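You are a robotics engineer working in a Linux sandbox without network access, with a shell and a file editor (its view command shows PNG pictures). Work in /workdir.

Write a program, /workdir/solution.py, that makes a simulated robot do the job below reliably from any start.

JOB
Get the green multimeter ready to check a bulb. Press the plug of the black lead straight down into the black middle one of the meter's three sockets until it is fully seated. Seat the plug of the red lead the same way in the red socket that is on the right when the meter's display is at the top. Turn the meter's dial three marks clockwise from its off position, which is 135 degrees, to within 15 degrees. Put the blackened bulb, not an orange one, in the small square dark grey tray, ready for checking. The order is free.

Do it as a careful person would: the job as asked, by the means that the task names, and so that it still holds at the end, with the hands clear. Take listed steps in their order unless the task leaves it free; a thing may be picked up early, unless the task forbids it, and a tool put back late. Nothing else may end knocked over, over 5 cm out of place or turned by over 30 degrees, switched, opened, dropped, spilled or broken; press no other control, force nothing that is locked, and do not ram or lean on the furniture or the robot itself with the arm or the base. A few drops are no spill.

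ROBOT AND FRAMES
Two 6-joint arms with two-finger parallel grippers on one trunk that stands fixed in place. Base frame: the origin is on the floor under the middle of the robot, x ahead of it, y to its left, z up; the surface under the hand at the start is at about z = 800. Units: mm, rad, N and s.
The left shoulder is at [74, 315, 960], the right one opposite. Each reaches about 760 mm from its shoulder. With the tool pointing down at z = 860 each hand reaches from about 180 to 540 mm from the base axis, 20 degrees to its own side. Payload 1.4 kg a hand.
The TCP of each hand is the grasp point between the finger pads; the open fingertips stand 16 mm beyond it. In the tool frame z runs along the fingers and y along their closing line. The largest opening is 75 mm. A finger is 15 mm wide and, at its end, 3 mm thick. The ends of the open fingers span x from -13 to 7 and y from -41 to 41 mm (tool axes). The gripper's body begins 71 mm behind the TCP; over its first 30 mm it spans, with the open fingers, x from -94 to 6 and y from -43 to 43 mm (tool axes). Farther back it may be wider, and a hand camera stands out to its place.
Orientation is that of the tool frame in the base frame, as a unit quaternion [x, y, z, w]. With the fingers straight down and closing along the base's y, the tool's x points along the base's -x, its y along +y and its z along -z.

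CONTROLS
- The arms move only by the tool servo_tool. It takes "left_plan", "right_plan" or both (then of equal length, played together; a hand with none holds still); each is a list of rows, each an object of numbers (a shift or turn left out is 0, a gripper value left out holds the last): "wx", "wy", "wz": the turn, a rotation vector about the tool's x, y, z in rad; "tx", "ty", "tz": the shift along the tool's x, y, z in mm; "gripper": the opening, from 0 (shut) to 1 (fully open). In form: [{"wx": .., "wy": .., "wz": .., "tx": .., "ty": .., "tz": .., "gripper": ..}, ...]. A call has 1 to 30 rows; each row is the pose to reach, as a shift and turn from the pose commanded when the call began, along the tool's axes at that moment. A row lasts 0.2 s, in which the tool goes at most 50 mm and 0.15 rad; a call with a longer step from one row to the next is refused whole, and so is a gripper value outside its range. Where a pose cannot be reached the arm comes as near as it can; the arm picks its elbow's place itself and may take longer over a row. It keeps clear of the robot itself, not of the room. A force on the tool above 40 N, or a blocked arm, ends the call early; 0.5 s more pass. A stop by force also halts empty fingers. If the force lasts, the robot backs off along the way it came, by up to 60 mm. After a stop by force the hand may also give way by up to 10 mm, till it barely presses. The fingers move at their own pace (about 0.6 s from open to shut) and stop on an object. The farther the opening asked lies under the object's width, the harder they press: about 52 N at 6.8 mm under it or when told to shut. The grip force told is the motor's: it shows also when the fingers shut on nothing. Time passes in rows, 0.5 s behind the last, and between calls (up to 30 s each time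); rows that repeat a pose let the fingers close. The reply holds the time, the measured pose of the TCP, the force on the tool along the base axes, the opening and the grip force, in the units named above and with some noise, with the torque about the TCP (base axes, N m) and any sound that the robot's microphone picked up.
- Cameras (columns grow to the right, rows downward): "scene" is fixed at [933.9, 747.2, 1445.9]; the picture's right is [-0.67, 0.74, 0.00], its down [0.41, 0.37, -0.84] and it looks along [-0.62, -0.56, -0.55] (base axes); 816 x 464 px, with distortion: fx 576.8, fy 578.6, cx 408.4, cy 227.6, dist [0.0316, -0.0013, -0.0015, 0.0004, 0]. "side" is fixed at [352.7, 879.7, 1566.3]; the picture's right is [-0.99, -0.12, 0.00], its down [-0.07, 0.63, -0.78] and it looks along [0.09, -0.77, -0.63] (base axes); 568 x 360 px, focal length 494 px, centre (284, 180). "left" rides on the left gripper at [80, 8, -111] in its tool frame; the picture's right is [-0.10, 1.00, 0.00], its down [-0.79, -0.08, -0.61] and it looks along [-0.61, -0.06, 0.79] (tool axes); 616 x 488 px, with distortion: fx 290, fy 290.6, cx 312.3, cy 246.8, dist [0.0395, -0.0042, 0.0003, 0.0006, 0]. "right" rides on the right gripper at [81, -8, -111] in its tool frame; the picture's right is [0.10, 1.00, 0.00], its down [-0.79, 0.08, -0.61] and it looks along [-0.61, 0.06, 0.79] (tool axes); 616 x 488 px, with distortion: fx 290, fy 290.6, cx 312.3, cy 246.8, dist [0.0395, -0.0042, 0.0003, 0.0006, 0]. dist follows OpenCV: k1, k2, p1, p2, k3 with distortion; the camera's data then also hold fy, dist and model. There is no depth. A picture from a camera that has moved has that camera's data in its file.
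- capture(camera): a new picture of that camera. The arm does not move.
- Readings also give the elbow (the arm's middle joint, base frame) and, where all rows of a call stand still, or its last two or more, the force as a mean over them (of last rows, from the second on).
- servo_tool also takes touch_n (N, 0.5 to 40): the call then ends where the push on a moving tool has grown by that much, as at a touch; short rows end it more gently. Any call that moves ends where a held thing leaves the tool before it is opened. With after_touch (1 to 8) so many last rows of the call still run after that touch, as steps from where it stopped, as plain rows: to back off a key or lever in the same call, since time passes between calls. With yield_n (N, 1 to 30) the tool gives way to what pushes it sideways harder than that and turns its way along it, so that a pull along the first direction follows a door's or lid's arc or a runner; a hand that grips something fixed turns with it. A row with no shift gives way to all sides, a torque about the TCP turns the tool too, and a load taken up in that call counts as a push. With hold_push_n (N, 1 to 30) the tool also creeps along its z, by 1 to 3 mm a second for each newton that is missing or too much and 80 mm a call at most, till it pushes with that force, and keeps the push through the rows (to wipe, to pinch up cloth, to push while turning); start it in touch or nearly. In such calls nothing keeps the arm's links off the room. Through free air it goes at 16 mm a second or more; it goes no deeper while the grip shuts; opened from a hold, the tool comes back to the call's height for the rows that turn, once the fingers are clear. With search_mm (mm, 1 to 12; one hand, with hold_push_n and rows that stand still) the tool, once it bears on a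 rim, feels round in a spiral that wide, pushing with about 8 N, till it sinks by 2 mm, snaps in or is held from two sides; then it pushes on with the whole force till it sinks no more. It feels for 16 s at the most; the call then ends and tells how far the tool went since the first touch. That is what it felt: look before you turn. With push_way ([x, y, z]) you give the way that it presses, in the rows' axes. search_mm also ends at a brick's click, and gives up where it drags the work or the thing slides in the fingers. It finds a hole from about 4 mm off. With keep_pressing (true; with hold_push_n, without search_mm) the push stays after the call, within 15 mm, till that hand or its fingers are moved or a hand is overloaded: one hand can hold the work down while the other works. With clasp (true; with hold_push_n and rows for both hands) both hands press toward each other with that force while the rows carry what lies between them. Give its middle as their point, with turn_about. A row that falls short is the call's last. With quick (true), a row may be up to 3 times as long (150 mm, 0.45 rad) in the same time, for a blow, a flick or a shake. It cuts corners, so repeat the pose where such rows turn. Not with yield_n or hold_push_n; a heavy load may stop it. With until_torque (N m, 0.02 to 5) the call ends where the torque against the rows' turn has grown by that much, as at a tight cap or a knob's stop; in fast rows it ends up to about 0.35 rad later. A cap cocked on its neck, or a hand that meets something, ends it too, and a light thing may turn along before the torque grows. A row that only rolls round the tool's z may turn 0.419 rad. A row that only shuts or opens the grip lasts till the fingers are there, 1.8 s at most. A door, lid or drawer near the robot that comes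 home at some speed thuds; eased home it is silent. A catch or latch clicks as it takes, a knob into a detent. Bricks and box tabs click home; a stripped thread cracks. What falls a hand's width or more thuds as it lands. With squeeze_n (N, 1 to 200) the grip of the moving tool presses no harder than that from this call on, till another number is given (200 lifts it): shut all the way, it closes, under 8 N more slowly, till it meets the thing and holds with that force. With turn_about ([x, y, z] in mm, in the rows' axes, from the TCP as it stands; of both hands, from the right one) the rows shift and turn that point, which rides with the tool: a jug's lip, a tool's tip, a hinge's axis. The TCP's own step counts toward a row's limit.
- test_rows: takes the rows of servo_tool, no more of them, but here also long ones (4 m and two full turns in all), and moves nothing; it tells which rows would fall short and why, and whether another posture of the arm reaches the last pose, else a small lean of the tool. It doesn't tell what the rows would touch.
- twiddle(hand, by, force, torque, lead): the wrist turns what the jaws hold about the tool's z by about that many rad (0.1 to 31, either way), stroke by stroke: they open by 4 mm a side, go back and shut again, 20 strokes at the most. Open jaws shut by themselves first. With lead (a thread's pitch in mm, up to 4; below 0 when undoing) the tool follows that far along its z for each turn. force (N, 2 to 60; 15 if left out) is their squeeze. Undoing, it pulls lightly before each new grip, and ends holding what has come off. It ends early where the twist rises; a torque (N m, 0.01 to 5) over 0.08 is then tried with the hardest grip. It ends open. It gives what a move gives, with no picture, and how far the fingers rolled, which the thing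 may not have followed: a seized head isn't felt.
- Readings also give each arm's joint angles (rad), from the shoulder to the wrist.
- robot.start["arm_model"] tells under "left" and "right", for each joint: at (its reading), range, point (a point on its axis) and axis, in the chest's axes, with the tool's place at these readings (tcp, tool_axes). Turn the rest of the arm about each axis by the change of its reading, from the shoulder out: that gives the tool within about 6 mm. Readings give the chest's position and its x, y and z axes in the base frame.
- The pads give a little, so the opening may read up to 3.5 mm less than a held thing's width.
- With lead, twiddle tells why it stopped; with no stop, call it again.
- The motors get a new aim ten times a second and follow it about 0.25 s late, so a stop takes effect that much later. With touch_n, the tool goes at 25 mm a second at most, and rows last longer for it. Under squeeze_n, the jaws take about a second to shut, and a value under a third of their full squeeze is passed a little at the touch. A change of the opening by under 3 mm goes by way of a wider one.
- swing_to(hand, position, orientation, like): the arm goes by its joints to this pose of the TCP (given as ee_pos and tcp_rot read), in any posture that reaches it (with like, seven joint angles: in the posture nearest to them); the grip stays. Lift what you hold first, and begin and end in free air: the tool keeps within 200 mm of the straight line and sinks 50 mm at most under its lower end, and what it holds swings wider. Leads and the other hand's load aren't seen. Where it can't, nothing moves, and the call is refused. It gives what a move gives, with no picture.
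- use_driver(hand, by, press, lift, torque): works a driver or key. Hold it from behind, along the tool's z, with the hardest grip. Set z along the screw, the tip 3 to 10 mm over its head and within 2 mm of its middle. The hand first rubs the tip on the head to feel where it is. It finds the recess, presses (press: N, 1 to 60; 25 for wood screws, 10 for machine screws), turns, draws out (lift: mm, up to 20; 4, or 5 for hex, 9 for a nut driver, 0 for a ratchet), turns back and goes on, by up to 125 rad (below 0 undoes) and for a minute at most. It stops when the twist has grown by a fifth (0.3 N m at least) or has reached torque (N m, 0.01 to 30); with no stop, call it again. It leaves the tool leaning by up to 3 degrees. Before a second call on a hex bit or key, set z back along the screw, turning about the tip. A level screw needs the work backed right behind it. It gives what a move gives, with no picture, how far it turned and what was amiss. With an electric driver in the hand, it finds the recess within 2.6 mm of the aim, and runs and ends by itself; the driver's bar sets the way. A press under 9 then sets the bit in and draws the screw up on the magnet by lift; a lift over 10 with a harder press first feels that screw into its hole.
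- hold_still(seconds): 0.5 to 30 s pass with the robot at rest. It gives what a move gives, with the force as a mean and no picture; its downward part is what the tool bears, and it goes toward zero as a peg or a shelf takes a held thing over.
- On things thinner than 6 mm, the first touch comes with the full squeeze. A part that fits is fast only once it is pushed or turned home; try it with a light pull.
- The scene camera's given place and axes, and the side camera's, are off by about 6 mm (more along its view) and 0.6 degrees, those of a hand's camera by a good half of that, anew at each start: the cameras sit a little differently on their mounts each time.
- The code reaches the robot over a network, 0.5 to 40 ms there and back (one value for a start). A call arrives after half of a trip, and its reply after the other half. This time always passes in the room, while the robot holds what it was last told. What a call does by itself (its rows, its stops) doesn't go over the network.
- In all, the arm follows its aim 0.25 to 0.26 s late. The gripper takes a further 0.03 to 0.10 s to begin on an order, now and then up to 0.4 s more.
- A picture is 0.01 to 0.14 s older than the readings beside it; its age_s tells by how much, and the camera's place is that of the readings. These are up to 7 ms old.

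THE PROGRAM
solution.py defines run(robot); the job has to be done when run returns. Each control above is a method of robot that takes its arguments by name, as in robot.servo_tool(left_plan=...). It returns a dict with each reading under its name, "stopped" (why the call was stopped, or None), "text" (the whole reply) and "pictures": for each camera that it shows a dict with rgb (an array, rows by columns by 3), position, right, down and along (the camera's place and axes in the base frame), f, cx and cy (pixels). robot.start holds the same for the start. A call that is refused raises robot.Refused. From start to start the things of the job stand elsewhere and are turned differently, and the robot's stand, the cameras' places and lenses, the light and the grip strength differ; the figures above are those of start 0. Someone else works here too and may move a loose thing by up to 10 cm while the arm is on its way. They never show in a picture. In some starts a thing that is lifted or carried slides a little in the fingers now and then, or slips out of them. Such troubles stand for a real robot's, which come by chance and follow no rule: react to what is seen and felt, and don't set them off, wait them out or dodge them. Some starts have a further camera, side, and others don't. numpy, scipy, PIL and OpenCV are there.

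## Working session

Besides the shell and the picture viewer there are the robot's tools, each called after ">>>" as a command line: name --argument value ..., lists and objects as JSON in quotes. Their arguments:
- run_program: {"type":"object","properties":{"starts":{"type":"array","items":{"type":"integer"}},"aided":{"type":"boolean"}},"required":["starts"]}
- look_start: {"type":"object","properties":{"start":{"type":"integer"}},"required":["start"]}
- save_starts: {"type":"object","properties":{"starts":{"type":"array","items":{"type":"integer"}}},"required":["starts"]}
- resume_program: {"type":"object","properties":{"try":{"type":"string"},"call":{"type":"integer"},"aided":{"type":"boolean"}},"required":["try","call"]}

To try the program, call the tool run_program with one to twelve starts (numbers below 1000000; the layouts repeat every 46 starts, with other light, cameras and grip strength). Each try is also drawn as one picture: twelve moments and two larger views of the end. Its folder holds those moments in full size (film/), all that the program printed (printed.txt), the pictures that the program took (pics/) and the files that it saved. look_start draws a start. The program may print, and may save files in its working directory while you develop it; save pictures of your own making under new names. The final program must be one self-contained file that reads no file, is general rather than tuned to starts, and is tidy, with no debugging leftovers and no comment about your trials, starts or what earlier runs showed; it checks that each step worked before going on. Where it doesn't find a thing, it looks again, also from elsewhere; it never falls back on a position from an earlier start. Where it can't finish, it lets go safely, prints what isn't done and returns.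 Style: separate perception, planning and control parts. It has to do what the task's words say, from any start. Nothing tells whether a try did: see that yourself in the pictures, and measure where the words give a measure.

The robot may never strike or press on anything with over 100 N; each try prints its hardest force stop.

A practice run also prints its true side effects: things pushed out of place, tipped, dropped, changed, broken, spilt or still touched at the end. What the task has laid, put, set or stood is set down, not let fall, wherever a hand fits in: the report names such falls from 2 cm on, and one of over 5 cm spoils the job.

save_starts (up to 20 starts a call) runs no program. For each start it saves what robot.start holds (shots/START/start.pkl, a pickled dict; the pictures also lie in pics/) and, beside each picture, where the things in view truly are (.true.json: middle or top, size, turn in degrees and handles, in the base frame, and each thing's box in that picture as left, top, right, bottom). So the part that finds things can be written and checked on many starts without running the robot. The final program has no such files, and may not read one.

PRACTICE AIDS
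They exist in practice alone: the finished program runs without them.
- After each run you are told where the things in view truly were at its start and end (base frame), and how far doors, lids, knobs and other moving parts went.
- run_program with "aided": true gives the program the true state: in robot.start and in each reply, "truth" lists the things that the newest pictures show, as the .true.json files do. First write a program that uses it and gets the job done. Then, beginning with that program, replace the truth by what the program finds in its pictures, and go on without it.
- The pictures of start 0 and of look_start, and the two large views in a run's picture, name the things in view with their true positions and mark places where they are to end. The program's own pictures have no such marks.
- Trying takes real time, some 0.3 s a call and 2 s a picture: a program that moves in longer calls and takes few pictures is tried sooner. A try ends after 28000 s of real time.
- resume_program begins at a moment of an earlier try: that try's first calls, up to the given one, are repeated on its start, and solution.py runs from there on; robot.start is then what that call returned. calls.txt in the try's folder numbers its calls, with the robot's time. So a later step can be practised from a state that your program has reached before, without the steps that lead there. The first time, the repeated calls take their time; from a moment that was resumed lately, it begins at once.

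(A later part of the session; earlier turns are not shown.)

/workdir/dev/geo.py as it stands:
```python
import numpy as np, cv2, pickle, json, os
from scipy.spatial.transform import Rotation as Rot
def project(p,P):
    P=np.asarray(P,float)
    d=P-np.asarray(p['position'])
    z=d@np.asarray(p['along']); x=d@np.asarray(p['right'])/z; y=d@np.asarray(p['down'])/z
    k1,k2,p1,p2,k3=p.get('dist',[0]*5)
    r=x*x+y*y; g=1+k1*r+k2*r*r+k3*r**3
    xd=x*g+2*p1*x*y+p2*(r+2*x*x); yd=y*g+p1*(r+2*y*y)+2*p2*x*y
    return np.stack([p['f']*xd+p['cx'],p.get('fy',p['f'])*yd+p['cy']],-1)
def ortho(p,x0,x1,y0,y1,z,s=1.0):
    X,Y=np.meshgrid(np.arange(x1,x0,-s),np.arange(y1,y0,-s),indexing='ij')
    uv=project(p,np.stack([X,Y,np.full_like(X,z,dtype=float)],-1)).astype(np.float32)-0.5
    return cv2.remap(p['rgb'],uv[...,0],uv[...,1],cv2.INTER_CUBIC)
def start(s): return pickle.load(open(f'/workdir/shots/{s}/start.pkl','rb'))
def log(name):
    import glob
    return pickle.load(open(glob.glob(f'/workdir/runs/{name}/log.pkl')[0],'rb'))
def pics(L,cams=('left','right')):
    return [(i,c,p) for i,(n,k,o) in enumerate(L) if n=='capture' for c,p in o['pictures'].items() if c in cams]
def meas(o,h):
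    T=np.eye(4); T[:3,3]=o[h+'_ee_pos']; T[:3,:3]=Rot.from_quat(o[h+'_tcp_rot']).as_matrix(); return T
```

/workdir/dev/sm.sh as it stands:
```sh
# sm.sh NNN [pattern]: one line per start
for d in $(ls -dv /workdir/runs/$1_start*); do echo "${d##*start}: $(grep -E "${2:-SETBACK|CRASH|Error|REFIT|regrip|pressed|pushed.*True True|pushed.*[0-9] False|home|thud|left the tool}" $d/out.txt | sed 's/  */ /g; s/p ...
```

```bash
cd /workdir/dev; ls; cat go.sh build.sh; wc -l src/*.py; cat src/g_job.py
```

```text
a.png
b.png
ba.pkl
ba.py
build.sh
bulbs.pkl
coarse.py
e1.py
ed.py
ev.py
fba.py
feas.py
fin.py
fp.py
geo.py
go.sh
held.pkl
ih.py
ih2.py
ih3.py
ih4.py
inhand.pkl
kin.py
lay.py
lg.sh
meters.pkl
none.py
o.png
pba.py
rec.py
sc0.png
sc12.png
sc18.png
sc6.png
sheet.py
show.py
sm.sh
sol.py
src
src_013
src_019
t.py
t1.py
t2.py
t3.py
t3a.txt
t3b.txt
t4.py
t5.py
t6.py
top.py
v1.py
x1.py
x2.py
x3.py
x4.py
x5.py
x6.py
x7.py
x8.py
xb.py
xlib.py
cd /workdir/dev; sh build.sh; cat sol.py $1 rec.py > ../solution.py; python -m pyflakes ../solution.py 2>/dev/null | grep -v "imported but" ; python -c "import ast;ast.parse(open('../solution.py').read())"
cd /workdir/dev; cat src/*.py > sol.py
  207 src/a_geometry.py
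  220 src/b_view.py
  389 src/c_things.py
  111 src/d_calibration.py
  275 src/e_planning.py
  157 src/f_control.py
  430 src/g_job.py
 1789 total


# ======================================================================================
# The job
# ======================================================================================

class Job:
    # Places that a hand's camera is aimed at, one after another, to search the bench.
    SURVEY = {"left": [(480, 260), (620, 300), (400, 130), (600, 130), (450, 420)],
              "right": [(540, -140), (400, -230), (600, -280), (380, -50), (620, -20)]}

    def __init__(self, robot):
        self.calibration = Calibration()
        readings = dict(robot.start)
        self.arms = {hand: Arm(robot, hand, self.calibration, readings) for hand in SIDE}
        self.eyes = Eyes(robot, self.arms, self.calibration)
        self.planner = Planner(self.calibration)
        self.seen = {}  # the things' poses as last seen
        self.dial = None  # its angle, if that was read since it was last turned
        self.seated = self.eyes.seated.values()
        self.held = {}  # what each hand holds
        self.drawn = np.zeros(3)  # how far the robot has moved the meter
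        self.mounted = set()

    @property
    def meter(self):
        return self.calibration.meter()

    # --- Looking ---------------------------------------------------------------------

    def park(self, hand):
        arm = self.arms[hand]
        if norm(arm.pose[:3, 3] - park_pose(hand)[:3, 3]) > 30:
            arm.rise(TRAVEL_Z + 25)
            arm.travel(park_pose(hand), opening=OPEN)

    def clear_hands(self):
        for hand in SIDE:
            self.park(hand)

    def look_at(self, hand, target, swing=0.0, distance=210.0):
        """Clear the bench of the other arm and aim this hand's camera at a point."""
        self.park(OTHER[hand])
        self.arms[hand].travel(self.planner.viewpoint(hand, target, swing, distance))
        if hand not in self.mounted and self.arms[hand].opening > 70 and self.eyes.learn_mount(hand):
            self.mounted.add(hand)
        return self.eyes.look(hand)

    def survey(self, hand):
        """Views of the bench: the fixed cameras' first, then the hand's from several places."""
        yield from self.eyes.overviews()
        for x, y in self.SURVEY[hand]:
            yield self.look_at(hand, np.array([x, y, BENCH_Z]), distance=270)[0]

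    def sight_meter(self, hand, swing=0.0):
        """A close view of the meter; it is searched for if it is not where it was."""
        if any(self.calibration.trusted.values()):
            view, seen = self.look_at(hand, place(self.meter, DIAL), swing, 190)
            if seen is not None:
                return view
        for overview in self.survey(hand):
            pose, score = spot_meter(overview)
            if score > 0.25:
                self.calibration.doubt_meter(12, pose)
                view, seen = self.look_at(hand, place(self.meter, DIAL), swing)
                if seen is not None:
                    return view
        raise Setback("the meter was not found")

    def locate(self, hand, name, spot, swings=(0,)):
        """A thing's pose and the close views that show it; spot rates what some views show.

        A poor likeness will only do once the whole bench has been searched."""
        def ranked(views):
            return sorted(((merit, pose) for merit, pose in spot(views)
                           if norm(pose[:3, 3] - arm_root(hand)) < REACH), key=lambda c: -c[0])

        def leads():
            if name in self.seen:
                yield self.seen[name]
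            for view in self.survey(hand):
                yield from (pose for merit, pose in ranked([view])[:3] if merit > 0.55)

        visited, best = [], (0, None, None)
        for lead in leads():
            while all(norm(lead[:2, 3] - point[:2]) > 45 for point in visited):
                visited.append(np.r_[lead[:2, 3], BENCH_Z + 15])
                views = [self.look_at(hand, visited[-1], swing)[0] for swing in swings]
                for merit, lead in reversed(ranked(views)):  # the best comes last: the next lead
                    if merit > best[0] and norm(lead[:2, 3] - visited[-1][:2]) <= 45:
                        best = merit, lead, views
            if best[0] > max(0.8, 0.87 - 0.02 * len(visited)):
                break
        if best[0] < 0.65:
            raise Setback(f"the {name} was not found")
        self.seen[name] = best[1]
        return best[1:]

    # --- The dial --------------------------------------------------------------------

    def dial_angle(self, hand):
        """The dial's angle; if a lead has since come to lie on its pointer, the last one read."""
        for swing in (0, 0.6, -0.6):
            angle = read_dial(self.sight_meter(hand, swing), self.meter)
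            if angle is not None:
                self.dial = angle
                break
        if self.dial is None:
            raise Setback("the dial's pointer was not seen")
        return self.dial

    def set_dial(self):
        hand = "left"
        for stroke in range(8):
            angle = self.dial_angle(hand)
            if abs(angle - DIAL_GOAL) < 7 * DEG:
                return
            if stroke == 0:
                self.draw_meter_near()
            angles = np.linspace(angle, DIAL_GOAL, max(2, round(abs(DIAL_GOAL - angle) / DIAL_MARK * 3) + 1))
            self.dial = None
            hand = self.stroke_dial([self.meter] * len(angles), angles, -3 * UP, hand)
        raise Setback("the dial does not stay at its mark")

    def slide_meter(self, way):
        """Slide the meter by its dial until it lies this way from where it was found."""
        hand, angle = "left", self.dial_angle("left")
        for _ in range(5):
            before, rest = self.meter, way - self.drawn
            if norm(rest) < 15:
                return
            meters = [frame(step) @ before for step in np.linspace(0, rest, 2 + int(norm(rest) / 10))]
            hand = self.stroke_dial(meters, [angle] * len(meters), 2 * UP + unit(rest), hand)
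            angle = self.dial_angle(hand)
            self.drawn += (self.meter - before)[:3, 3]
        raise Setback("the meter does not slide")

    def draw_meter_near(self):
        shift = self.planner.meter_shift(self.seen.get("tray"))
        if shift.any():
            self.slide_meter(self.drawn + shift)

    def return_meter(self):
        if norm(self.drawn) > 25:
            self.slide_meter(np.zeros(3))

    def stroke_dial(self, meters, angles, force, looking):
        """Take the dial's bar through these places of the meter and angles; gives the hand used."""
        hand, opening, poses = self.planner.dial_stroke(meters, angles, self.seated)
        arm, poses, slide = self.arms[hand], inv(self.meter) @ poses, inv(self.meter) @ meters[len(poses) - 1]
        if hand != looking:
            self.sight_meter(hand)
        before = self.meter
        arm.travel(self.meter @ poses[0], opening=opening)
        for height, tolerance in ((14, 3), (0.5, 1.5)):
            if self.eyes.look(hand)[1] is None or norm((self.meter - before)[:3, 3]) > 10:
                break
            arm.settle(raised(self.meter @ poses[0], height), tolerance)
        else:
            if abs(arm.grip(30) - (opening - 20)) < 5:
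                poses = self.meter @ poses @ inv(self.meter @ poses[0]) @ arm.pose
                aims = [arm.aim] + [arm.bearing_on(pose, 12 * UP, force) for pose in poses]
                arm.play([aim for pair in zip(aims, aims[1:]) for aim in np.linspace(*pair, 4)[1:]])
                arm.press(frame(arm.pose[:3, 3], poses[-1, :3, :3]), 12 * UP, 0)
                self.calibration.move_meter(slide[:3, 3])
            arm.open(opening)
        arm.rise()
        arm.open()
        return hand

    # --- Holding things ----------------------------------------------------------------

    def holds(self, arm):
        return arm.hand in self.held and arm.opening > 0.6 * self.held[arm.hand].width

    def check_hold(self, arm):
        if not self.holds(arm):
            raise Setback(f"the {self.held[arm.hand].name} slipped out of the fingers")

    def carry(self, arm, goal, straight=False):
        went = arm.move(goal, 10 if straight else 15, straight)
        self.seen[self.held[arm.hand].name] = arm.pose @ self.held[arm.hand].pose
        self.check_hold(arm)
        if not went and norm((arm.pose - goal)[:3, 3]) > 25:
            raise Setback(f"the {arm.hand} hand was held up")

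    def carry_over(self, arm, goal, height):
        """Lift what the hand holds to this height and carry it to above a pose of the hand."""
        point = self.held[arm.hand].point
        for pose, straight in ((arm.pose, True), (goal, False)):
            self.carry(arm, raised(pose, max(0, height - place(pose, point)[2])), straight)

    def release(self, arm):
        self.held.pop(arm.hand, None)
        if arm.opening < 30:
            arm.open(max(19, arm.opening + 9))
        arm.rise()
        arm.open()

    def let_go(self):
        """Put back what a hand still holds where it took it, and clear both hands."""
        for arm in self.arms.values():
            if self.holds(arm):
                held = self.held[arm.hand]
                goal, self.seen[held.name] = held.home @ inv(held.pose), held.home
                with suppress(Setback):
                    arm.travel(goal, 15)
                    arm.settle(raised(goal, 6), 3)
                    arm.press(raised(goal, -2), held.point, 1)
            self.release(arm)

    # --- The plugs -------------------------------------------------------------------

    def find_plug(self, colour):
        """A loose plug's pose, close views of it and boxes round what is in the way."""
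        plug, views = self.locate("left", colour + " plug",
                                  partial(spot_plug, colour, self.meter), (-0.6, 0.6))
        others = [] if self.seated else spot_plug(OTHER[colour], self.meter, views)
        others = [pose for merit, pose in others if merit > 0.85]
        return plug, views, meter_boxes(self.meter, self.seated) + (others and plug_boxes(others[0]))

    def close_in(self, colour, plug, hold, opening):
        """Bring the open fingers round a plug, looking on the way; gives its pose as last seen."""
        arm, spread = self.arms["left"], doubt(3, (0.03, 0.03, 0.08))
        arm.travel(plug @ hold, opening=opening)
        for least, height in ((0.5, 25), (0.4, 0), (0.25, None)):
            fit, merit = follow_plug(self.eyes.look("left")[0], colour, plug, spread + doubt(1.5, 0.02))
            if merit < least:
                raise Setback(f"the {colour} plug is no longer where it was")
            plug, spread = fit.pose, fit.spread
            if height is not None or norm((plug @ hold - arm.pose)[:3, 3]) > 2.5:
                arm.settle(raised(plug @ hold, height or 0), 3 if height else 1.5)
        return plug

    def stand_up(self, colour, plug, boxes):
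        """Take a fallen plug by its tail, roll it upright and leave it standing on its pin."""
        arm, name = self.arms["left"], colour + " plug"
        take, hold, stand = self.planner.righting(plug, boxes)
        note("righting", deg6(plug).round(), deg6(stand).round(), arm.calibration.joints("left", plug @ take), arm.calibration.joints("left", stand @ hold))
        plug = self.close_in(colour, plug, inv(plug) @ raised(plug @ take, 4), 24)
        arm.press(raised(plug @ take, -3), 15 * UP, 2, wobble=1.5)
        if not 3.5 < arm.grip(30) < 10:
            raise Setback(f"the fingers missed the fallen {name}")
        arm.press(arm.pose, 15 * UP, 0)
        held = self.held["left"] = Held(name, plug @ take @ inv(hold), arm)
        goal = stand @ inv(held.pose)
        self.carry(arm, raised(arm.pose, 50), True)
        self.carry(arm, raised(goal, (arm.pose - goal)[2, 3]), True)
        arm.settle(raised(goal, 6), 3)
        arm.settle(raised(goal, -1), tries=1)
        arm.open(19)
        arm.move(arm.pose @ frame(-30 * UP), 6, True)
        self.release(arm)

    def take_plug(self, colour):
        """Grip a plug by its barrel, having first stood it up if it lies badly."""
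        arm = self.arms["left"]
        for least in (0.45, 0.42, 0.38, 0.3):
            plug, views, boxes = self.find_plug(colour)
            cost, hold, trail = self.planner.plug_grasp(
                colour, plug, tail_heading(views, colour, plug), self.seated, boxes)
            if cost == np.inf:
                self.stand_up(colour, plug, boxes)
                continue
            plug = self.close_in(colour, plug, hold, 36)
            if 7.8 < arm.grip(200) < 10:
                held = self.held["left"] = HeldPlug(colour, plug, arm, trail)
                if held.sighting(self.eyes.look("left", learn=False)[0], arm.pose)[1] > least:
                    return held
            note("REGRASP")
            self.release(arm)
        raise Setback(f"the fingers got no good hold on the {colour} plug")

    def over_seat(self, held, seat, height):
        """The tool's pose with the pin's tip this high over the mouth of its socket."""
        return raised(self.meter @ seat, SEATED_DEPTH + height) @ inv(held.pose)

    def pin_place(self, held, seat):
        """Where the pin's tip is, from the mouth of its socket; the loaded arm reads too low."""
        arm = self.arms["left"]
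        meter = self.eyes.look("left", learn=False)[1]
        meter = inv(raised(arm.pose, 1)) @ self.meter if meter is None else meter
        return place(inv(meter @ seat), held.point) - SEATED_DEPTH * UP

    def as_expected(self, held):
        """Look whether the meter and the plug in the fingers are where they were."""
        arm, before = self.arms["left"], self.meter
        self.check_hold(arm)
        view, seen = self.eyes.look("left")
        slid = held.has_slid(view, arm.pose)
        if seen is None:
            self.sight_meter("left")
        note("expected", seen is not None, not slid) if slid or seen is None else 0
        return seen is not None and not slid and norm((self.meter - before)[:3, 3]) < 10

    def bring_plug(self, held):
        """Carry the plug over its socket; gives its seat on the meter."""
        arm = self.arms["left"]
        for _ in range(5):
            seat = cheapest(self.planner.seating(held.colour, inv(held.pose), held.trail, self.seated),
                            f"the {held.colour} socket is out of reach")
            goal = self.over_seat(held, seat, 30)
            self.carry_over(arm, goal, LEAD_Z if norm((goal - arm.pose)[:2, 3]) > 60 else CARRY_Z)
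            self.carry(arm, goal, True)
            if self.as_expected(held):
                arm.settle(self.over_seat(held, seat, 12), 3)
                if self.as_expected(held):
                    return seat
        raise Setback(f"the {held.name} could not be brought over its socket")

    def insert(self, held, seat):
        """Set the pin down where the hole most likely is until it sinks in, and push it home.

        Gives False if the plug or the meter has shifted meanwhile."""
        arm = self.arms["left"]
        search = HoleSearch(place(inv(held.pose), self.eyes.mounts["left"][:3, 3]) - PLUG_HEAD)
        for _ in range(14):
            arm.settle(self.over_seat(held, seat, search.face + 6), 1.5)
            if not self.as_expected(held):
                return False
            arm.land(held.point, place(self.meter @ seat, search.aim() + SEATED_DEPTH * UP))
            note("landed", search.aims[-1], place(inv(self.meter @ seat) @ arm.pose, held.point) - SEATED_DEPTH * UP)
            arm.press(raised(arm.pose, -3), held.point, 5, wobble=3)
            tip = self.pin_place(held, seat)
            note("pressed", tip)
            self.check_hold(arm)
            if search.sunk(tip) and self.push_home(held, seat @ frame(tip * [0.8, 0.8, 0]), search.face):
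                return True
            search.tips.append(tip)
            arm.press(arm.pose, held.point, 0)
            arm.move(raised(arm.pose, search.face + 6 - tip[2]), 3, True)
        raise Setback(f"the {held.name} did not find its socket")

    def push_home(self, held, seat, face):
        """Press ever harder until the plug snaps in; gives whether it is seated."""
        arm, goal = self.arms["left"], self.over_seat(held, seat, -SEATED_DEPTH - 1)
        snapped = False
        for force in (12, 15, 18, 22, 26, 30):
            arm.press(goal, held.point, force, wobble=2 * (force > 12))
            snapped_before, snapped = snapped, snapped or arm.heard("snap")
            depth = face - self.pin_place(held, seat)[2]
            note("pushed", force, snapped, depth, norm((tcp_pose("left", arm.aim) - tcp_pose("left", arm.joints))[:3, 3]))
            if snapped_before or not snapped and depth < 4.5:
                break
        arm.press(arm.pose, held.point, 1)
        return self.holds(arm) and depth > (8 if snapped else 11.5)

    def seat_plug(self, colour):
        self.sight_meter("left")
        self.draw_meter_near()
        held = self.take_plug(colour)
        for _ in range(5):
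            seat = self.bring_plug(held)
            if self.insert(held, seat):
                self.eyes.seated[colour] = seat
                return self.release(self.arms["left"])
        raise Setback(f"the {colour} plug did not go into its socket")

    # --- The bulb --------------------------------------------------------------------

    def take_bulb(self, tray):
        arm, name = self.arms["right"], "blackened bulb"

        def spot(views):
            return spot_bulb(self.meter, views)

        bulb, views = self.locate("right", name, spot)
        hold = self.planner.bulb_grasp(bulb, tray, views[0])
        bulb = level(bulb, bulb[2, 3])
        arm.travel(bulb @ hold, opening=39)
        for height in (45, 22):
            arm.settle(raised(bulb @ hold, height), 3)
            near = [(-merit, pose) for merit, pose in spot([self.eyes.look("right")[0]])
                    if merit > 0.3 and norm((pose - bulb)[:3, 3]) < 15]
            bulb[:2, 3] = cheapest(near, f"the {name} is no longer where it was")[:2, 3]
        arm.settle(bulb @ hold, 2)
        if norm((arm.pose - bulb @ hold)[:2, 3]) > 5 or not 22.5 < arm.grip(15) < 27:
            raise Setback(f"the fingers missed the {name}")
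        self.held["right"] = Held(name, bulb, arm)
        return self.held["right"]

    def lay_bulb(self, held, tray):
        """Carry the bulb low over the bench and set it down in the tray."""
        arm = self.arms["right"]
        for _ in range(3):
            goal = cheapest(self.planner.bulb_placings(inv(held.pose), tray), "the tray is out of reach")
            way = between(arm.pose[:3, 3], goal[:3, 3], 10)
            free = gaps(way, meter_boxes(self.meter)).min() > 45
            self.carry_over(arm, goal, BENCH_Z + (55 if free else 85))
            if tray_shows(self.eyes.look("right")[0], tray):
                arm.settle(raised(goal, 6), 3)
                self.check_hold(arm)
                arm.press(raised(goal, -2), held.point, 2)
                return self.release(arm)
            tray, _ = self.locate("right", "tray", spot_tray)
        raise Setback("the tray is not where it was")

    def tray_bulb(self):
        if not self.calibration.trusted["right"]:
            self.sight_meter("right")
        for _ in range(3):
            tray, views = self.locate("right", "tray", spot_tray)
            if bulb_in(views[0], tray):
                return
            self.lay_bulb(self.take_bulb(tray), tray)
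        raise Setback("the bulb does not show in the tray")


def run(robot):
    job = Job(robot)
    bulb = "the blackened bulb is not in the tray", job.tray_bulb
    dial = "the dial is not set", job.set_dial
    plugs = [(f"the {colour} plug is not seated", partial(job.seat_plug, colour))
             for colour in ("red", "black")]
    meter = "the meter is not back in its place", job.return_meter
    hands = "the hands are not clear", job.clear_hands
    undone = {}
    for lack, step in (hands, bulb, dial, *plugs, meter, dial, bulb, hands):
        for _ in range(4):
            try:
                note("STEP", lack)
                step()
                undone.pop(lack, None)
                break
            except (Setback, robot.Refused) as setback:
                undone[lack] = setback
                with suppress(robot.Refused):
                    job.let_go()
    for lack, setback in undone.items():
        print(f"Not done: {lack} ({setback}).")
```

```bash
cd /workdir/dev; sh go.sh none.py; cat src/a_geometry.py src/b_view.py
```

```text
"""Get a multimeter ready: seat both leads, set the dial, put the blackened bulb in the tray.

Lengths are in mm and angles in rad; a pose is a 4 x 4 matrix, in the base frame unless
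said otherwise. The parts: geometry, perception, planning, control, the job.
"""
from collections import namedtuple
from contextlib import suppress
from functools import cache, cached_property, partial
from itertools import combinations, permutations, product, takewhile

import cv2
import numpy as np
from numpy.linalg import inv, norm
from scipy.spatial.transform import Rotation


class Setback(Exception):
    """A step did not work out."""


# ======================================================================================
# Geometry: poses, the arm, the shapes of the things
# ======================================================================================

DEG = np.pi / 180
UP = np.array([0.0, 0.0, 1.0])
BENCH_Z = 800.0
WORK_AREA = np.array([[270.0, -430.0], [780.0, 520.0]])  # the part of the bench in reach


def frame(position=(0, 0, 0), axes=np.eye(3)):
    pose = np.eye(4)
    pose[:3, :3], pose[:3, 3] = axes, position
    return pose


def screw(vector):
    """Pose(s) from shift and rotation vector(s), six numbers each."""
    vector = np.asarray(vector, float)
    pose = np.zeros(vector.shape[:-1] + (4, 4))
    pose[..., :3, :3] = Rotation.from_rotvec(vector[..., 3:]).as_matrix()
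    pose[..., :3, 3], pose[..., 3, 3] = vector[..., :3], 1
    return pose


def unscrew(pose):
    return np.r_[pose[:3, 3], Rotation.from_matrix(pose[:3, :3]).as_rotvec()]


def turn(axis, angle):
    """Pose of a turn about the x, y or z axis."""
    i, j = {"x": (1, 2), "y": (2, 0), "z": (0, 1)}[axis]
    pose = np.eye(4)
    pose[i, i] = pose[j, j] = np.cos(angle)
    pose[j, i] = np.sin(angle)
    pose[i, j] = -pose[j, i]
    return pose


def raised(pose, height):
    return frame((0, 0, height)) @ pose


def place(pose, points):
    """Points given in the frame of one or many poses, in the outer frame."""
    points = np.asarray(points, float) @ np.swapaxes(pose[..., :3, :3], -1, -2)
    return points + (pose[..., None, :3, 3] if pose.ndim > 2 else pose[:3, 3])


def unit(vectors):
    return vectors / (norm(vectors, axis=-1, keepdims=True) + 1e-12)


def wrap(angle):
    return (angle + np.pi) % (2 * np.pi) - np.pi


def bearing(vector):
    return np.arctan2(vector[1], vector[0])


def level(pose, height):
    """The upright pose at this height with the same place and heading."""
    return frame((*pose[:2, 3], height)) @ turn("z", bearing(pose[:, 0]))


def ramp(value, low, high):
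    return np.clip((value - low) / (high - low), 0, 1)


def ring(count):
    """Unit vectors round the z axis."""
    angles = (np.arange(count) + 0.5) * 2 * np.pi / count
    return np.c_[np.cos(angles), np.sin(angles), np.zeros(count)]


def between(start, end, count):
    """Evenly spread points inside a segment."""
    share = (np.arange(count)[:, None] + 0.5) / count
    return (1 - share) * np.asarray(start, float) + share * np.asarray(end, float)


# The arm. Joints: swivel, shoulder, elbow, wrist pitch, wrist yaw, roll.
SIDE = {"left": 1, "right": -1}
OTHER = {"left": "right", "right": "left", "red": "black", "black": "red"}
SHOULDER_OUT, UPPER_ARM, FOREARM, FOREARM_BEND, WRIST = 20.0, 264.0, 252.2, 0.2402, 74.0
WRIST_TO_TCP = np.array([44.0, 0.0, 166.2])
JOINT_LOW = np.array([-2.5, -1.53, 0.40, -1.53, -1.53, -2.05])
JOINT_HIGH = np.array([2.5, 2.05, 3.05, 1.53, 1.53, 2.05])
REACH = 780.0
OPEN = 75.0


def arm_root(hand):
    return np.array([60.0, 300.0 * SIDE[hand], 960.0])


def arm_chain(hand, joints):
    """Poses of the shoulder, the elbow, the two wrist joints and the TCP."""
    shoulder = frame(arm_root(hand)) @ turn("z", joints[0]) @ frame((SHOULDER_OUT, 0, 0))
    elbow = shoulder @ turn("y", joints[1]) @ frame((0, 0, UPPER_ARM))
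    pitch = elbow @ turn("y", joints[2] - FOREARM_BEND) @ frame((0, 0, FOREARM))
    yaw = pitch @ turn("y", joints[3] + FOREARM_BEND) @ frame((0, 0, WRIST))
    tcp = yaw @ turn("x", joints[4]) @ turn("z", joints[5]) @ frame(WRIST_TO_TCP)
    return shoulder, elbow, pitch, yaw, tcp


def tcp_pose(hand, joints):
    return arm_chain(hand, joints)[-1]


def jacobian(hand, joints, point):
    """How a point of the tool moves with each joint."""
    points = [place(tcp_pose(hand, joints + step), point) for step in np.eye(7, 6) * 1e-6]
    return (np.array(points[:6]) - points[6]).T / 1e-6


def joints_for(hand, pose):
    """Joint angles for a TCP pose; beyond the arm's reach the elbow comes out straight."""
    wrist = pose[:3, 3] - pose[:3, :3] @ WRIST_TO_TCP - arm_root(hand)
    swivel = bearing(wrist)
    axes = turn("z", -swivel) @ pose
    slope = np.arctan2(axes[0, 2], axes[2, 2]) % (2 * np.pi)
    out = norm(wrist[:2]) - SHOULDER_OUT - WRIST * np.sin(slope)
    up = wrist[2] - WRIST * np.cos(slope)
    cosine = (out**2 + up**2 - UPPER_ARM**2 - FOREARM**2) / (2 * UPPER_ARM * FOREARM)
    bend = np.arccos(np.clip(cosine, -1, 1))
    shoulder = np.arctan2(out, up) - np.arctan2(
        FOREARM * np.sin(bend), UPPER_ARM + FOREARM * np.cos(bend))
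    elbow = bend + FOREARM_BEND
    return np.array([swivel, shoulder, elbow, slope - shoulder - elbow,
                     -np.arcsin(np.clip(axes[1, 2], -1, 1)), np.arctan2(axes[1, 0], axes[1, 1])])


def tool_pose(position, heading, lean):
    """Fingers down and closing across the heading, their tips swung toward it by the lean."""
    return frame(position) @ turn("z", heading) @ turn("y", np.pi - lean)


def heading_of(tool):
    return bearing(tool[:, 1]) - np.pi / 2


def camera_mount(hand):
    """Nominal pose of a hand's camera (x right, y down, z along) in the tool frame."""
    side = SIDE[hand]
    right = unit(np.array([-0.0975 * side, 0.9952, 0.0]))
    along = unit(np.array([-0.6091, -0.0597 * side, 0.7908]))
    return frame((80.3, 7.8 * side, -111.3), np.c_[right, np.cross(along, right), along])


def box_corners(low, high):
    return np.array(list(product(*zip(low, high))), float)


FINGER = np.array([[7, 0, 15], [7, 2.5, 16], [-5, 0, 16], [-5, 3, 16], [-18, 0, 1], [-18, 5, 1],
                   [7, 0, -13], [7, 7.5, -13], [-27, 0, -13], [-27, 7.5, -13]], float)
FINGER_ROOT = np.vstack([FINGER[6:], box_corners((-68, 0, -66), (7, 29, -62))])


def hand_parts(hand, opening):
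    """Corners of the convex parts of a hand, in the tool frame: the two fingers come first."""
    parts = [(part + [0, opening / 2, 0]) * [1, side, 1]
             for part in (FINGER, FINGER_ROOT) for side in (-1, 1)]
    return parts + [box_corners((-94, -45, -101), (7, 45, -60)),
                    box_corners((-80, -36, -200), (-8, 36, -101)),
                    place(camera_mount(hand), box_corners((-14, -14, -16), (14, 14, 2)))]


# The meter: origin in the middle of its face, y toward the display, z up.
METER_HEIGHT = 38.0
METER_HALF = np.array([50.0, 99.0])
SOCKETS = {"spare": np.array([-22.0, -78.0, 1.0]), "black": np.array([0.0, -78.0, 1.0]),
           "red": np.array([22.0, -78.0, 1.0])}
BUTTONS = [np.array([x, 26.5, 3.0]) for x in (-25.5, -8.5, 8.5, 25.5)]
DIAL = np.array([0.0, -16.9, 0.0])
DIAL_MARK = 45 * DEG
DIAL_GOAL = 3 * DIAL_MARK

# A plug: origin at the tip of its pin, z up its barrel, x along the tail that takes the lead.
PIN_LENGTH, PLUG_HEIGHT, TAIL_HEIGHT, TAIL_LENGTH = 14.0, 32.0, 28.0, 21.7
PIN_RADIUS, BARREL_RADIUS, TAIL_RADII, CHAMFER = 1.8, 4.85, (4.0, 2.5), 0.2
SEATED_DEPTH = 13.8  # of the pin's tip under the meter's face

# The bulb: origin in the middle of its globe, x toward its cap. The tray: origin in its middle.
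GLOBE_RADIUS, BULB_MIDDLE = 12.5, np.array([10.5, 0.0, 0.0])
TRAY_HALF, TRAY_HEIGHT, TRAY_FLOOR = 55.0, 20.0, 3.0


# ======================================================================================
# Perception
# ======================================================================================

WOOD = np.array([150.0, 120.0, 92.0])  # pictures are balanced so that the bench has this colour


class View:
    """One picture with its lens, the camera's pose and maps of the colours in it."""

    def __init__(self, picture, pose=None):
        self.rgb = np.asarray(picture["rgb"])
        self.focal = np.array([picture["f"], picture.get("fy", picture["f"])], float)
        self.centre = np.array([picture["cx"], picture["cy"]], float) - 0.5
        self.distortion = np.asarray(picture.get("dist", np.zeros(5)), float)
        if pose is None:
            axes = np.c_[picture["right"], picture["down"], picture["along"]]
            pose = frame(picture["position"], Rotation.from_matrix(axes).as_matrix())
        self.pose = pose
        self.clear = np.ones(self.rgb.shape[:2], np.float32)  # 0 where the robot is in the way
        self._blurred = {}

    @property
    def eye(self):
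        return self.pose[:3, 3]

    def depth(self, points):
        return (points - self.eye) @ self.pose[:3, 2]

    def pixels(self, points):
        local = (points - self.eye) @ self.pose[:3, :3]
        x, y = (local[..., i] / np.maximum(local[..., 2], 1.0) for i in (0, 1))
        k1, k2, p1, p2, k3 = self.distortion
        r2 = np.minimum(x * x + y * y, 4.0)
        gain = 1 + r2 * (k1 + r2 * (k2 + r2 * k3)) + np.clip(2 * (p1 * y + p2 * x), -0.1, 0.1)
        return np.stack([x * gain + p2 * r2, y * gain + p1 * r2], -1) * self.focal + self.centre

    def rays(self, pixels):
        seen = ideal = (np.asarray(pixels, float) - self.centre) / self.focal
        for _ in range(4):
            r2 = (ideal**2).sum(-1, keepdims=True)
            ideal = seen / (1 + r2 * (self.distortion[0] + r2 * self.distortion[1]))
        return np.concatenate([ideal, np.ones_like(r2)], -1) @ self.pose[:3, :3].T

    def on_level(self, pixels, height):
        """Where the rays of these pixels meet a level plane."""
        rays = self.rays(pixels)
        return self.eye + rays * (height - self.eye[2]) / np.minimum(rays[..., 2:], -1e-3)

    def hide(self, points, margin=2):
        """Mark the convex outline of these points as covered by the robot."""
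        points = points[self.depth(points) > 20]
        if len(points) >= 3:
            hull = cv2.convexHull(np.rint(self.pixels(points)).astype(np.int32))
            cv2.fillConvexPoly(self.clear, hull, 0)
            cv2.polylines(self.clear, [hull], True, 0, 2 * margin)

    @cached_property
    def balanced(self):
        """The picture, smoothed a little, with the bench's wood as the colour reference."""
        image = cv2.GaussianBlur(self.rgb.astype(np.float32), (0, 0), 0.7)
        grid = np.mgrid[:image.shape[1]:5, :image.shape[0]:5].reshape(2, -1).T
        grid = grid[in_work_area(self.on_level(grid, BENCH_Z), 100)]
        r, g, b = image[grid[:, 1], grid[:, 0]].T
        woody = (r > 1.12 * b) & (g > b) & (r > g) & (r < 1.7 * g) & (r > 60)
        wood = np.median(np.c_[r, g, b][woody], 0) if woody.sum() > 30 else WOOD
        return image * (WOOD / wood).astype(np.float32)

    @cached_property
    def shade(self):
        """Images whose value falls across an edge, going out of a region of that colour."""
        r, g, b = cv2.split(self.balanced)
        light = (r + g + b) / 3
        return {"red": (r - 1.25 * g) / 16, "green": (g - (r + b) / 2) / 7, "blue": b / 12,
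                "light": light / 6, "black": -light / 6}

    @cached_property
    def colour(self):
        """How surely each pixel has a colour, from 0 to 1."""
        r, g, b = cv2.split(self.balanced)
        green = ramp((g - r) / (g + r + 10), 0.08, 0.2)
        grey = ramp((b + 10) / (r + 10), 0.74, 0.88) * (1 - green)
        dull = grey * ramp(g, 150, 125)
        sombre = ramp((r - g) / (r + g + 20), 0.3, 0.2) * (1 - green)
        return {
            "red": ramp((r - g) / (r + g + 20), 0.19, 0.31) * ramp((b + 5) / (g + 5), 0.65, 0.8),
            "black": ramp(r - 0.7 * b, 54, 32) * ramp(g, 125, 90) * sombre,
            "drab": np.maximum(ramp(r - 0.8 * b, 52, 40) * sombre, grey),
            "blue": ramp((b - r) / (b + r + 20), 0.06, 0.11) * ramp(b, 70, 110) * (1 - green),
            "orange": ramp((r - b) / (r + b + 20), 0.33, 0.42) * ramp((b + 5) / (g + 5), 0.75, 0.65),
            "gleam": ramp(cv2.morphologyEx(b, cv2.MORPH_TOPHAT, np.ones((9, 9))), 15, 45),
            "dull": dull, "ground": (1 - dull) * (1 - green), "green": green, "grey": grey}

    def blurred(self, colour, blur):
        """A colour's map without the robot in it, blurred by so many pixels."""
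        if (colour, blur) not in self._blurred:
            self._blurred[colour, blur] = cv2.GaussianBlur(
                self.colour[colour] * self.clear, (0, 0), blur)
        return self._blurred[colour, blur]


def in_work_area(points, margin=0.0):
    spot = points[..., :2]
    return ((spot > WORK_AREA[0] - margin) & (spot < WORK_AREA[1] + margin)).all(-1)


def sample(image, pixels):
    """Values of an image at pixel positions, 0 outside it."""
    flat = np.asarray(pixels, np.float32).reshape(len(pixels), -1, 2)
    values = cv2.remap(image, flat[..., 0], flat[..., 1], cv2.INTER_LINEAR)
    return values.reshape(pixels.shape[:-1] + image.shape[2:])


def maximise(score, trials, rounds=6, count=250):
    """Cross-entropy search, begun with these trials; score takes trials and the round."""
    random = np.random.default_rng(0)
    for stage in range(rounds):
        values = score(trials, stage)
        best = trials[np.argsort(-values)[:count // 10]]
        fresh = random.multivariate_normal(best[:8].mean(0), 1.2 * np.cov(best.T), count)
        trials = np.vstack([best[:3], fresh])
    return best[0], values.max()


# --- Fitting a shape's edges -----------------------------------------------------------

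Outline = namedtuple("Outline", "points along outward shade")
Fit = namedtuple("Fit", "pose spread matched share")  # spread: covariance in the thing's frame


def outline_of(pieces):
    """One outline from pieces of (points, directions along, directions outward, shade)."""
    return Outline(*(np.concatenate([np.broadcast_to(p[i], p[0].shape) for p in pieces])
                     for i in range(3)), np.array([p[3] for p in pieces for _ in p[0]]))


def find_edges(view, pose, outline, reach):
    """Look across an outline for the picture's edges, up to reach pixels away.

    Gives the edges' pixels and normals, where one was found and where one could be seen."""
    start = view.pixels(place(pose, outline.points))
    along, outward = (view.pixels(place(pose, outline.points + 0.2 * way)) - start
                      for way in (outline.along, outline.outward))
    normal = unit(along[:, ::-1] * [1, -1])
    normal *= np.sign((normal * outward).sum(1, keepdims=True))
    steps = np.arange(-reach - 1.5, reach + 1.6, 0.5)
    probes = start[:, None] + steps[:, None] * normal[:, None]
    profile = np.zeros(probes.shape[:2])
    for name in set(outline.shade):
        profile[outline.shade == name] = sample(view.shade[name], probes[outline.shade == name])
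    clear = sample(view.clear, probes) > 0.99
    clear = clear[:, :-4] & clear[:, 4:]
    fall, steps = (profile[:, :-4] - profile[:, 4:]) * clear, steps[2:-2]
    peaks = (fall[:, 1:-1] >= fall[:, :-2]) & (fall[:, 1:-1] >= fall[:, 2:])
    at = (fall[:, 1:-1] * peaks * np.exp(-0.5 * (steps[1:-1] / reach)**2)).argmax(1)
    rows = np.arange(len(at))
    before, peak, after = (fall[rows, at + i] for i in range(3))
    offset = steps[at + 1] + 0.25 * (before - after) / np.minimum(before - 2 * peak + after, -1e-6)
    found = (peak > 1) & peaks[rows, at]
    return start + (offset * found)[:, None] * normal, normal, found, clear[:, len(steps) // 2]


def doubt(shift, tilt):
    """The covariance of a pose that may be off by so much along and about its own axes."""
    return np.diag(np.r_[np.broadcast_to(shift, 3), np.broadcast_to(tilt, 3)]**2.0)


def fit_edges(view, pose, outline_from, spread, reaches, expected=None):
    """Move a shape until its outline lies on the edges in the view.

    outline_from gives the outline for an eye in the shape's frame; spread is the covariance
    of the expected pose."""
    expected, stiffness = pose if expected is None else expected, inv(spread)
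    nudge = np.array([0.01] * 3 + [1e-4] * 3)
    nudges = screw(np.vstack([np.zeros(6), np.diag(nudge)]))
    for reach in reaches:
        outline = outline_from(place(inv(pose), view.eye))
        edges, normals, found, visible = find_edges(view, pose, outline, reach)
        for _ in range(4):
            misses = ((view.pixels(place(pose @ nudges, outline.points)) - edges) * normals).sum(-1)
            slopes = (misses[1:] - misses[0]) / nudge[:, None]
            weights = found / (max(0.5, reach / 4)**2 + misses[0]**2)
            spread = inv((slopes * weights) @ slopes.T + stiffness)
            pull = (slopes * weights) @ misses[0] + stiffness @ unscrew(inv(expected) @ pose)
            pose = pose @ screw(-spread @ pull)
    matched = int((found & visible & (np.abs(misses[0]) < 0.9)).sum())
    return Fit(pose, spread, matched, matched / max(visible.sum(), 1))


# --- The fingers -----------------------------------------------------------------------

# A finger's outline as its own camera sees it, with y counted outward from the pad.
FINGER_INNER = np.array([[6.8, 0, 14.4], [-5.1, 0, 15.5], [-17.8, 0, 1.4], [-40.4, 0, -33.2]])
FINGER_OUTER = np.array([[6, 1.8, 16.6], [6, 7.3, -12.8], [6, 12.4, -25.1], [6, 18.8, -40.2]])


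def finger_outline(opening):
    pieces = []
    for side, (line, way) in product((-1, 1), ((FINGER_INNER, -1), (FINGER_OUTER, 1))):
        line = (line + [0, opening / 2, 0]) * [1, side, 1]
        for start, end in zip(line, line[1:]):
            pieces.append((between(start, end, 10), unit(end - start), [0, side * way, 0], "black"))
    return outline_of(pieces)


def fit_mount(hand, picture):
    """The pose in which a hand's camera really sits, from where its open fingers show."""
    view, outline = View(picture, camera_mount(hand)), finger_outline(OPEN)
    inside, outside = (outline.points + way * outline.outward for way in (-1.2, 1.2))

    def contrast(shifts, _):
        dark, light = (sample(view.shade["light"], view.pixels(points + shifts[:, None]))
                       for points in (inside, outside))
        return np.clip(light - dark, -1, 4).mean(1)

    shift, _ = maximise(contrast, np.mgrid[-9:10:1.5, -9:10:1.5, -9:10:1.5].reshape(3, -1).T)
    fit = fit_edges(view, frame(shift), lambda eye: outline, doubt(4, 0.003), (3, 2, 2), np.eye(4))
    return inv(fit.pose) @ camera_mount(hand), fit.share
```

>>> run_program --starts '[654,616,76]' --aided true

```text
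start 654: the program ran to its end; ended at 1105 s after 580 calls; force stops 0; side effects: none; picture: runs/021_start654/film.png
truly, at the start (base frame, mm): black lead plug middle [525.0, 264.0, 816.0], turned 75.0 degrees; green multimeter middle [624.0, 43.0, 819.0], turned 89.0 degrees; red lead plug middle [508.0, 221.0, 816.0], turned 49.0 degrees; green multimeter dial middle [641.0, 43.0, 843.0], turned to 0.0 degrees (shut 0.0, open 180.0); blackened bulb middle [580.0, -101.0, 811.0], turned -90.0 degrees; small tray middle [404.0, -21.0, 810.0], turned 178.0 degrees; relay middle [660.0, -250.0, 820.0], turned -40.0 degrees; left bench drawer middle [505.0, 140.0, 684.0], slid to 0.0 (shut 0.0, open 320.0); green ring lug middle [675.0, -364.0, 803.0], turned -89.0 degrees; black bench probe middle [678.0, 266.0, 805.0], turned 174.0 degrees; green multimeter rel button middle [598.0, 69.0, 840.0], slid to -0.0 (shut 0.0, open 2.0); green multimeter max button middle [598.0, 52.0, 840.0], slid to -0.0 (shut 0.0, open 2.0); yellow ring lug middle [709.0, -352.0, 803.0], turned -93.0 degrees; right bench drawer middle [505.0, -540.0, 684.0], slid to 0.0 (shut 0.0, open 320.0); indicator bulb middle [707.0, 382.0, 811.0], turned -50.0 degrees; red bench probe middle [678.0, 154.0, 805.0], turned -174.0 degrees
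truly, at the end (base frame, mm): black lead plug middle [714.0, 51.0, 841.0], turned 88.0 degrees; green multimeter middle [628.0, 49.0, 819.0], turned 92.0 degrees; red lead plug middle [713.0, 74.0, 841.0], turned 91.0 degrees; green multimeter dial middle [645.0, 49.0, 843.0], turned to 134.5 degrees (shut 0.0, open 180.0); blackened bulb middle [417.0, -8.0, 815.0], turned -114.0 degrees; small tray middle [404.0, -21.0, 810.0], turned 178.0 degrees; blue ring lug middle [641.0, -376.0, 803.0], turned -85.0 degrees; right bench drawer middle [505.0, -540.0, 684.0], slid to 0.0 (shut 0.0, open 320.0); green ring lug middle [675.0, -364.0, 803.0], turned -89.0 degrees; relay middle [660.0, -250.0, 820.0], turned -40.0 degrees; yellow ring lug middle [709.0, -352.0, 803.0], turned -93.0 degrees; black bench probe middle [670.0, 296.0, 805.0], turned 167.0 degrees; socket wrench middle [665.0, -584.0, 806.0], turned -81.0 degrees; left bench drawer middle [505.0, 140.0, 684.0], slid to 0.0 (shut 0.0, open 320.0)
truly, parts that move: green multimeter dial turns from 0 (shut) to 180 (open) degrees: 0 at the start, 0 to 135.9 on the way, 134.5 at the end; left bench drawer slides from 0 (shut) to 320 (open) mm: 0 at the start, 0 to 0 on the way, 0 at the end; green multimeter rel button slides from 0 (shut) to 2 (open) mm: -0 at the start, -0 to -0 on the way, -0 at the end; green multimeter max button slides from 0 (shut) to 2 (open) mm: -0 at the start, -0 to -0 on the way, -0 at the end; right bench drawer slides from 0 (shut) to 320 (open) mm: 0 at the start, 0 to 0 on the way, 0 at the end; green multimeter light button slides from 0 (shut) to 2 (open) mm: -0 at the start, -0 to -0 on the way, -0 at the end; green multimeter hold button slides from 0 (shut) to 2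 (open) mm: -0 at the start, -0 to -0 on the way, -0 at the end; tester power switch turns from -16 (shut) to 16 (open) degrees: -16 at the start, -16 to -16 on the way, -16 at the end

start 616: the program ran to its end; ended at 290 s after 166 calls; force stops 0; side effects: none; picture: runs/021_start616/film.png
truly, at the start (base frame, mm): 
truly, at the end (base frame, mm): black lead plug middle [439.0, 28.0, 841.0], turned 179.0 degrees; green multimeter middle [444.0, 98.0, 819.0], turned -3.0 degrees; red lead plug middle [469.0, 19.0, 841.0], turned 92.0 degrees; green multimeter dial middle [443.0, 81.0, 843.0], turned to 134.9 degrees (shut 0.0, open 180.0); blackened bulb middle [471.0, -96.0, 815.0], turned 167.0 degrees; small tray middle [457.0, -96.0, 810.0], turned 127.0 degrees; green multimeter hold button middle [420.0, 126.0, 840.0], slid to -0.0 (shut 0.0, open 2.0); green multimeter light button middle [437.0, 125.0, 840.0], slid to -0.0 (shut 0.0, open 2.0); green multimeter max button middle [453.0, 124.0, 840.0], slid to -0.0 (shut 0.0, open 2.0); green multimeter rel button middle [470.0, 123.0, 840.0], slid to -0.0 (shut 0.0, open 2.0); blue ring lug middle [641.0, -426.0, 803.0], turned -85.0 degrees; right bench drawer middle [505.0, -590.0, 684.0], slid to 0.0 (shut 0.0, open 320.0); relay middle [660.0, -300.0, 820.0], turned -40.0 degrees; green ring lug middle [675.0, -414.0, 803.0], turned -89.0 degrees
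truly, parts that move: green multimeter dial turns from 0 (shut) to 180 (open) degrees: 0 at the start, 0 to 135.3 on the way, 134.9 at the end; green multimeter hold button slides from 0 (shut) to 2 (open) mm: -0 at the start, -0 to -0 on the way, -0 at the end; green multimeter light button slides from 0 (shut) to 2 (open) mm: -0 at the start, -0 to -0 on the way, -0 at the end; green multimeter max button slides from 0 (shut) to 2 (open) mm: -0 at the start, -0 to -0 on the way, -0 at the end; green multimeter rel button slides from 0 (shut) to 2 (open) mm: -0 at the start, -0 to -0 on the way, -0 at the end; right bench drawer slides from 0 (shut) to 320 (open) mm: 0 at the start, 0 to 0 on the way, 0 at the end; left bench drawer slides from 0 (shut) to 320 (open) mm: 0 at the start, 0 to 0 on the way, 0 at the end

start 76: the program ran to its end; ended at 343 s after 187 calls; force stops 0; side effects: none; picture: runs/021_start76/film.png
truly, at the start (base frame, mm): 
truly, at the end (base frame, mm): black lead plug middle [459.0, -20.0, 841.0], turned -58.0 degrees; green multimeter middle [542.0, -33.0, 819.0], turned -103.0 degrees; red lead plug middle [469.0, -40.0, 841.0], turned 70.0 degrees; green multimeter dial middle [526.0, -29.0, 843.0], turned to 135.0 degrees (shut 0.0, open 180.0); blackened bulb middle [478.0, -247.0, 815.0], turned 2.0 degrees; small tray middle [466.0, -251.0, 810.0], turned -58.0 degrees; blue ring lug middle [641.0, -426.0, 803.0], turned -85.0 degrees; relay middle [660.0, -300.0, 820.0], turned -40.0 degrees; right bench drawer middle [505.0, -590.0, 684.0], slid to 0.0 (shut 0.0, open 320.0); green ring lug middle [675.0, -414.0, 803.0], turned -89.0 degrees; green multimeter rel button middle [562.0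, -63.0, 840.0], slid to -0.0 (shut 0.0, open 2.0); black bench probe middle [665.0, 219.0, 805.0], turned 170.0 degrees; indicator bulb middle [707.0, 332.0, 811.0], turned -50.0 degrees; yellow ring lug middle [709.0, -402.0, 803.0], turned -93.0 degrees; green multimeter max button middle [566.0, -47.0, 840.0], slid to -0.0 (shut 0.0, open 2.0)
truly, parts that move: green multimeter dial turns from 0 (shut) to 180 (open) degrees: 0 at the start, 0 to 135.8 on the way, 135 at the end; right bench drawer slides from 0 (shut) to 320 (open) mm: 0 at the start, 0 to 0 on the way, 0 at the end; green multimeter rel button slides from 0 (shut) to 2 (open) mm: -0 at the start, -0 to -0 on the way, -0 at the end; green multimeter max button slides from 0 (shut) to 2 (open) mm: -0 at the start, -0 to -0 on the way, -0 at the end; green multimeter hold button slides from 0 (shut) to 2 (open) mm: -0 at the start, -0 to -0 on the way, -0 at the end; green multimeter light button slides from 0 (shut) to 2 (open) mm: -0 at the start, -0 to -0 on the way, -0 at the end
```

```bash
cd /workdir/dev; sh sm.sh 021 "SETBACK|CRASH|Error|righting|REGRASP|expected|thud" | cut -c1-220; python fin.py 021
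```

```text
76: 
616: 
654: 203 righting [531. 256. 802. -75. 11. -10.] [537. 280. 800. 0. 0. -12.;227 righting [532. 286. 800. -74. 14. -13.] [540. 309. 800. 0. 0. -16.;251 righting [538. 310. 798. -73. 16. -16.] [546. 332. 800. 0. 0. -20.;27
76  r(22,-78,841) b(0,-78,841) bulb 13/815 gmeter 2/-1 stray 0/0 rprobe 4/-6 bprobe 13/-4
616  r(21,-78,841) b(-1,-79,841) bulb 14/815 gmeter 1/0 stray 0/0 rprobe 1/-2 bprobe 5/1
654  r(22,-77,841) b(-0,-78,841) bulb 18/815 gmeter 7/3 stray 0/0 bprobe 31/-7 rprobe 1/-1
```

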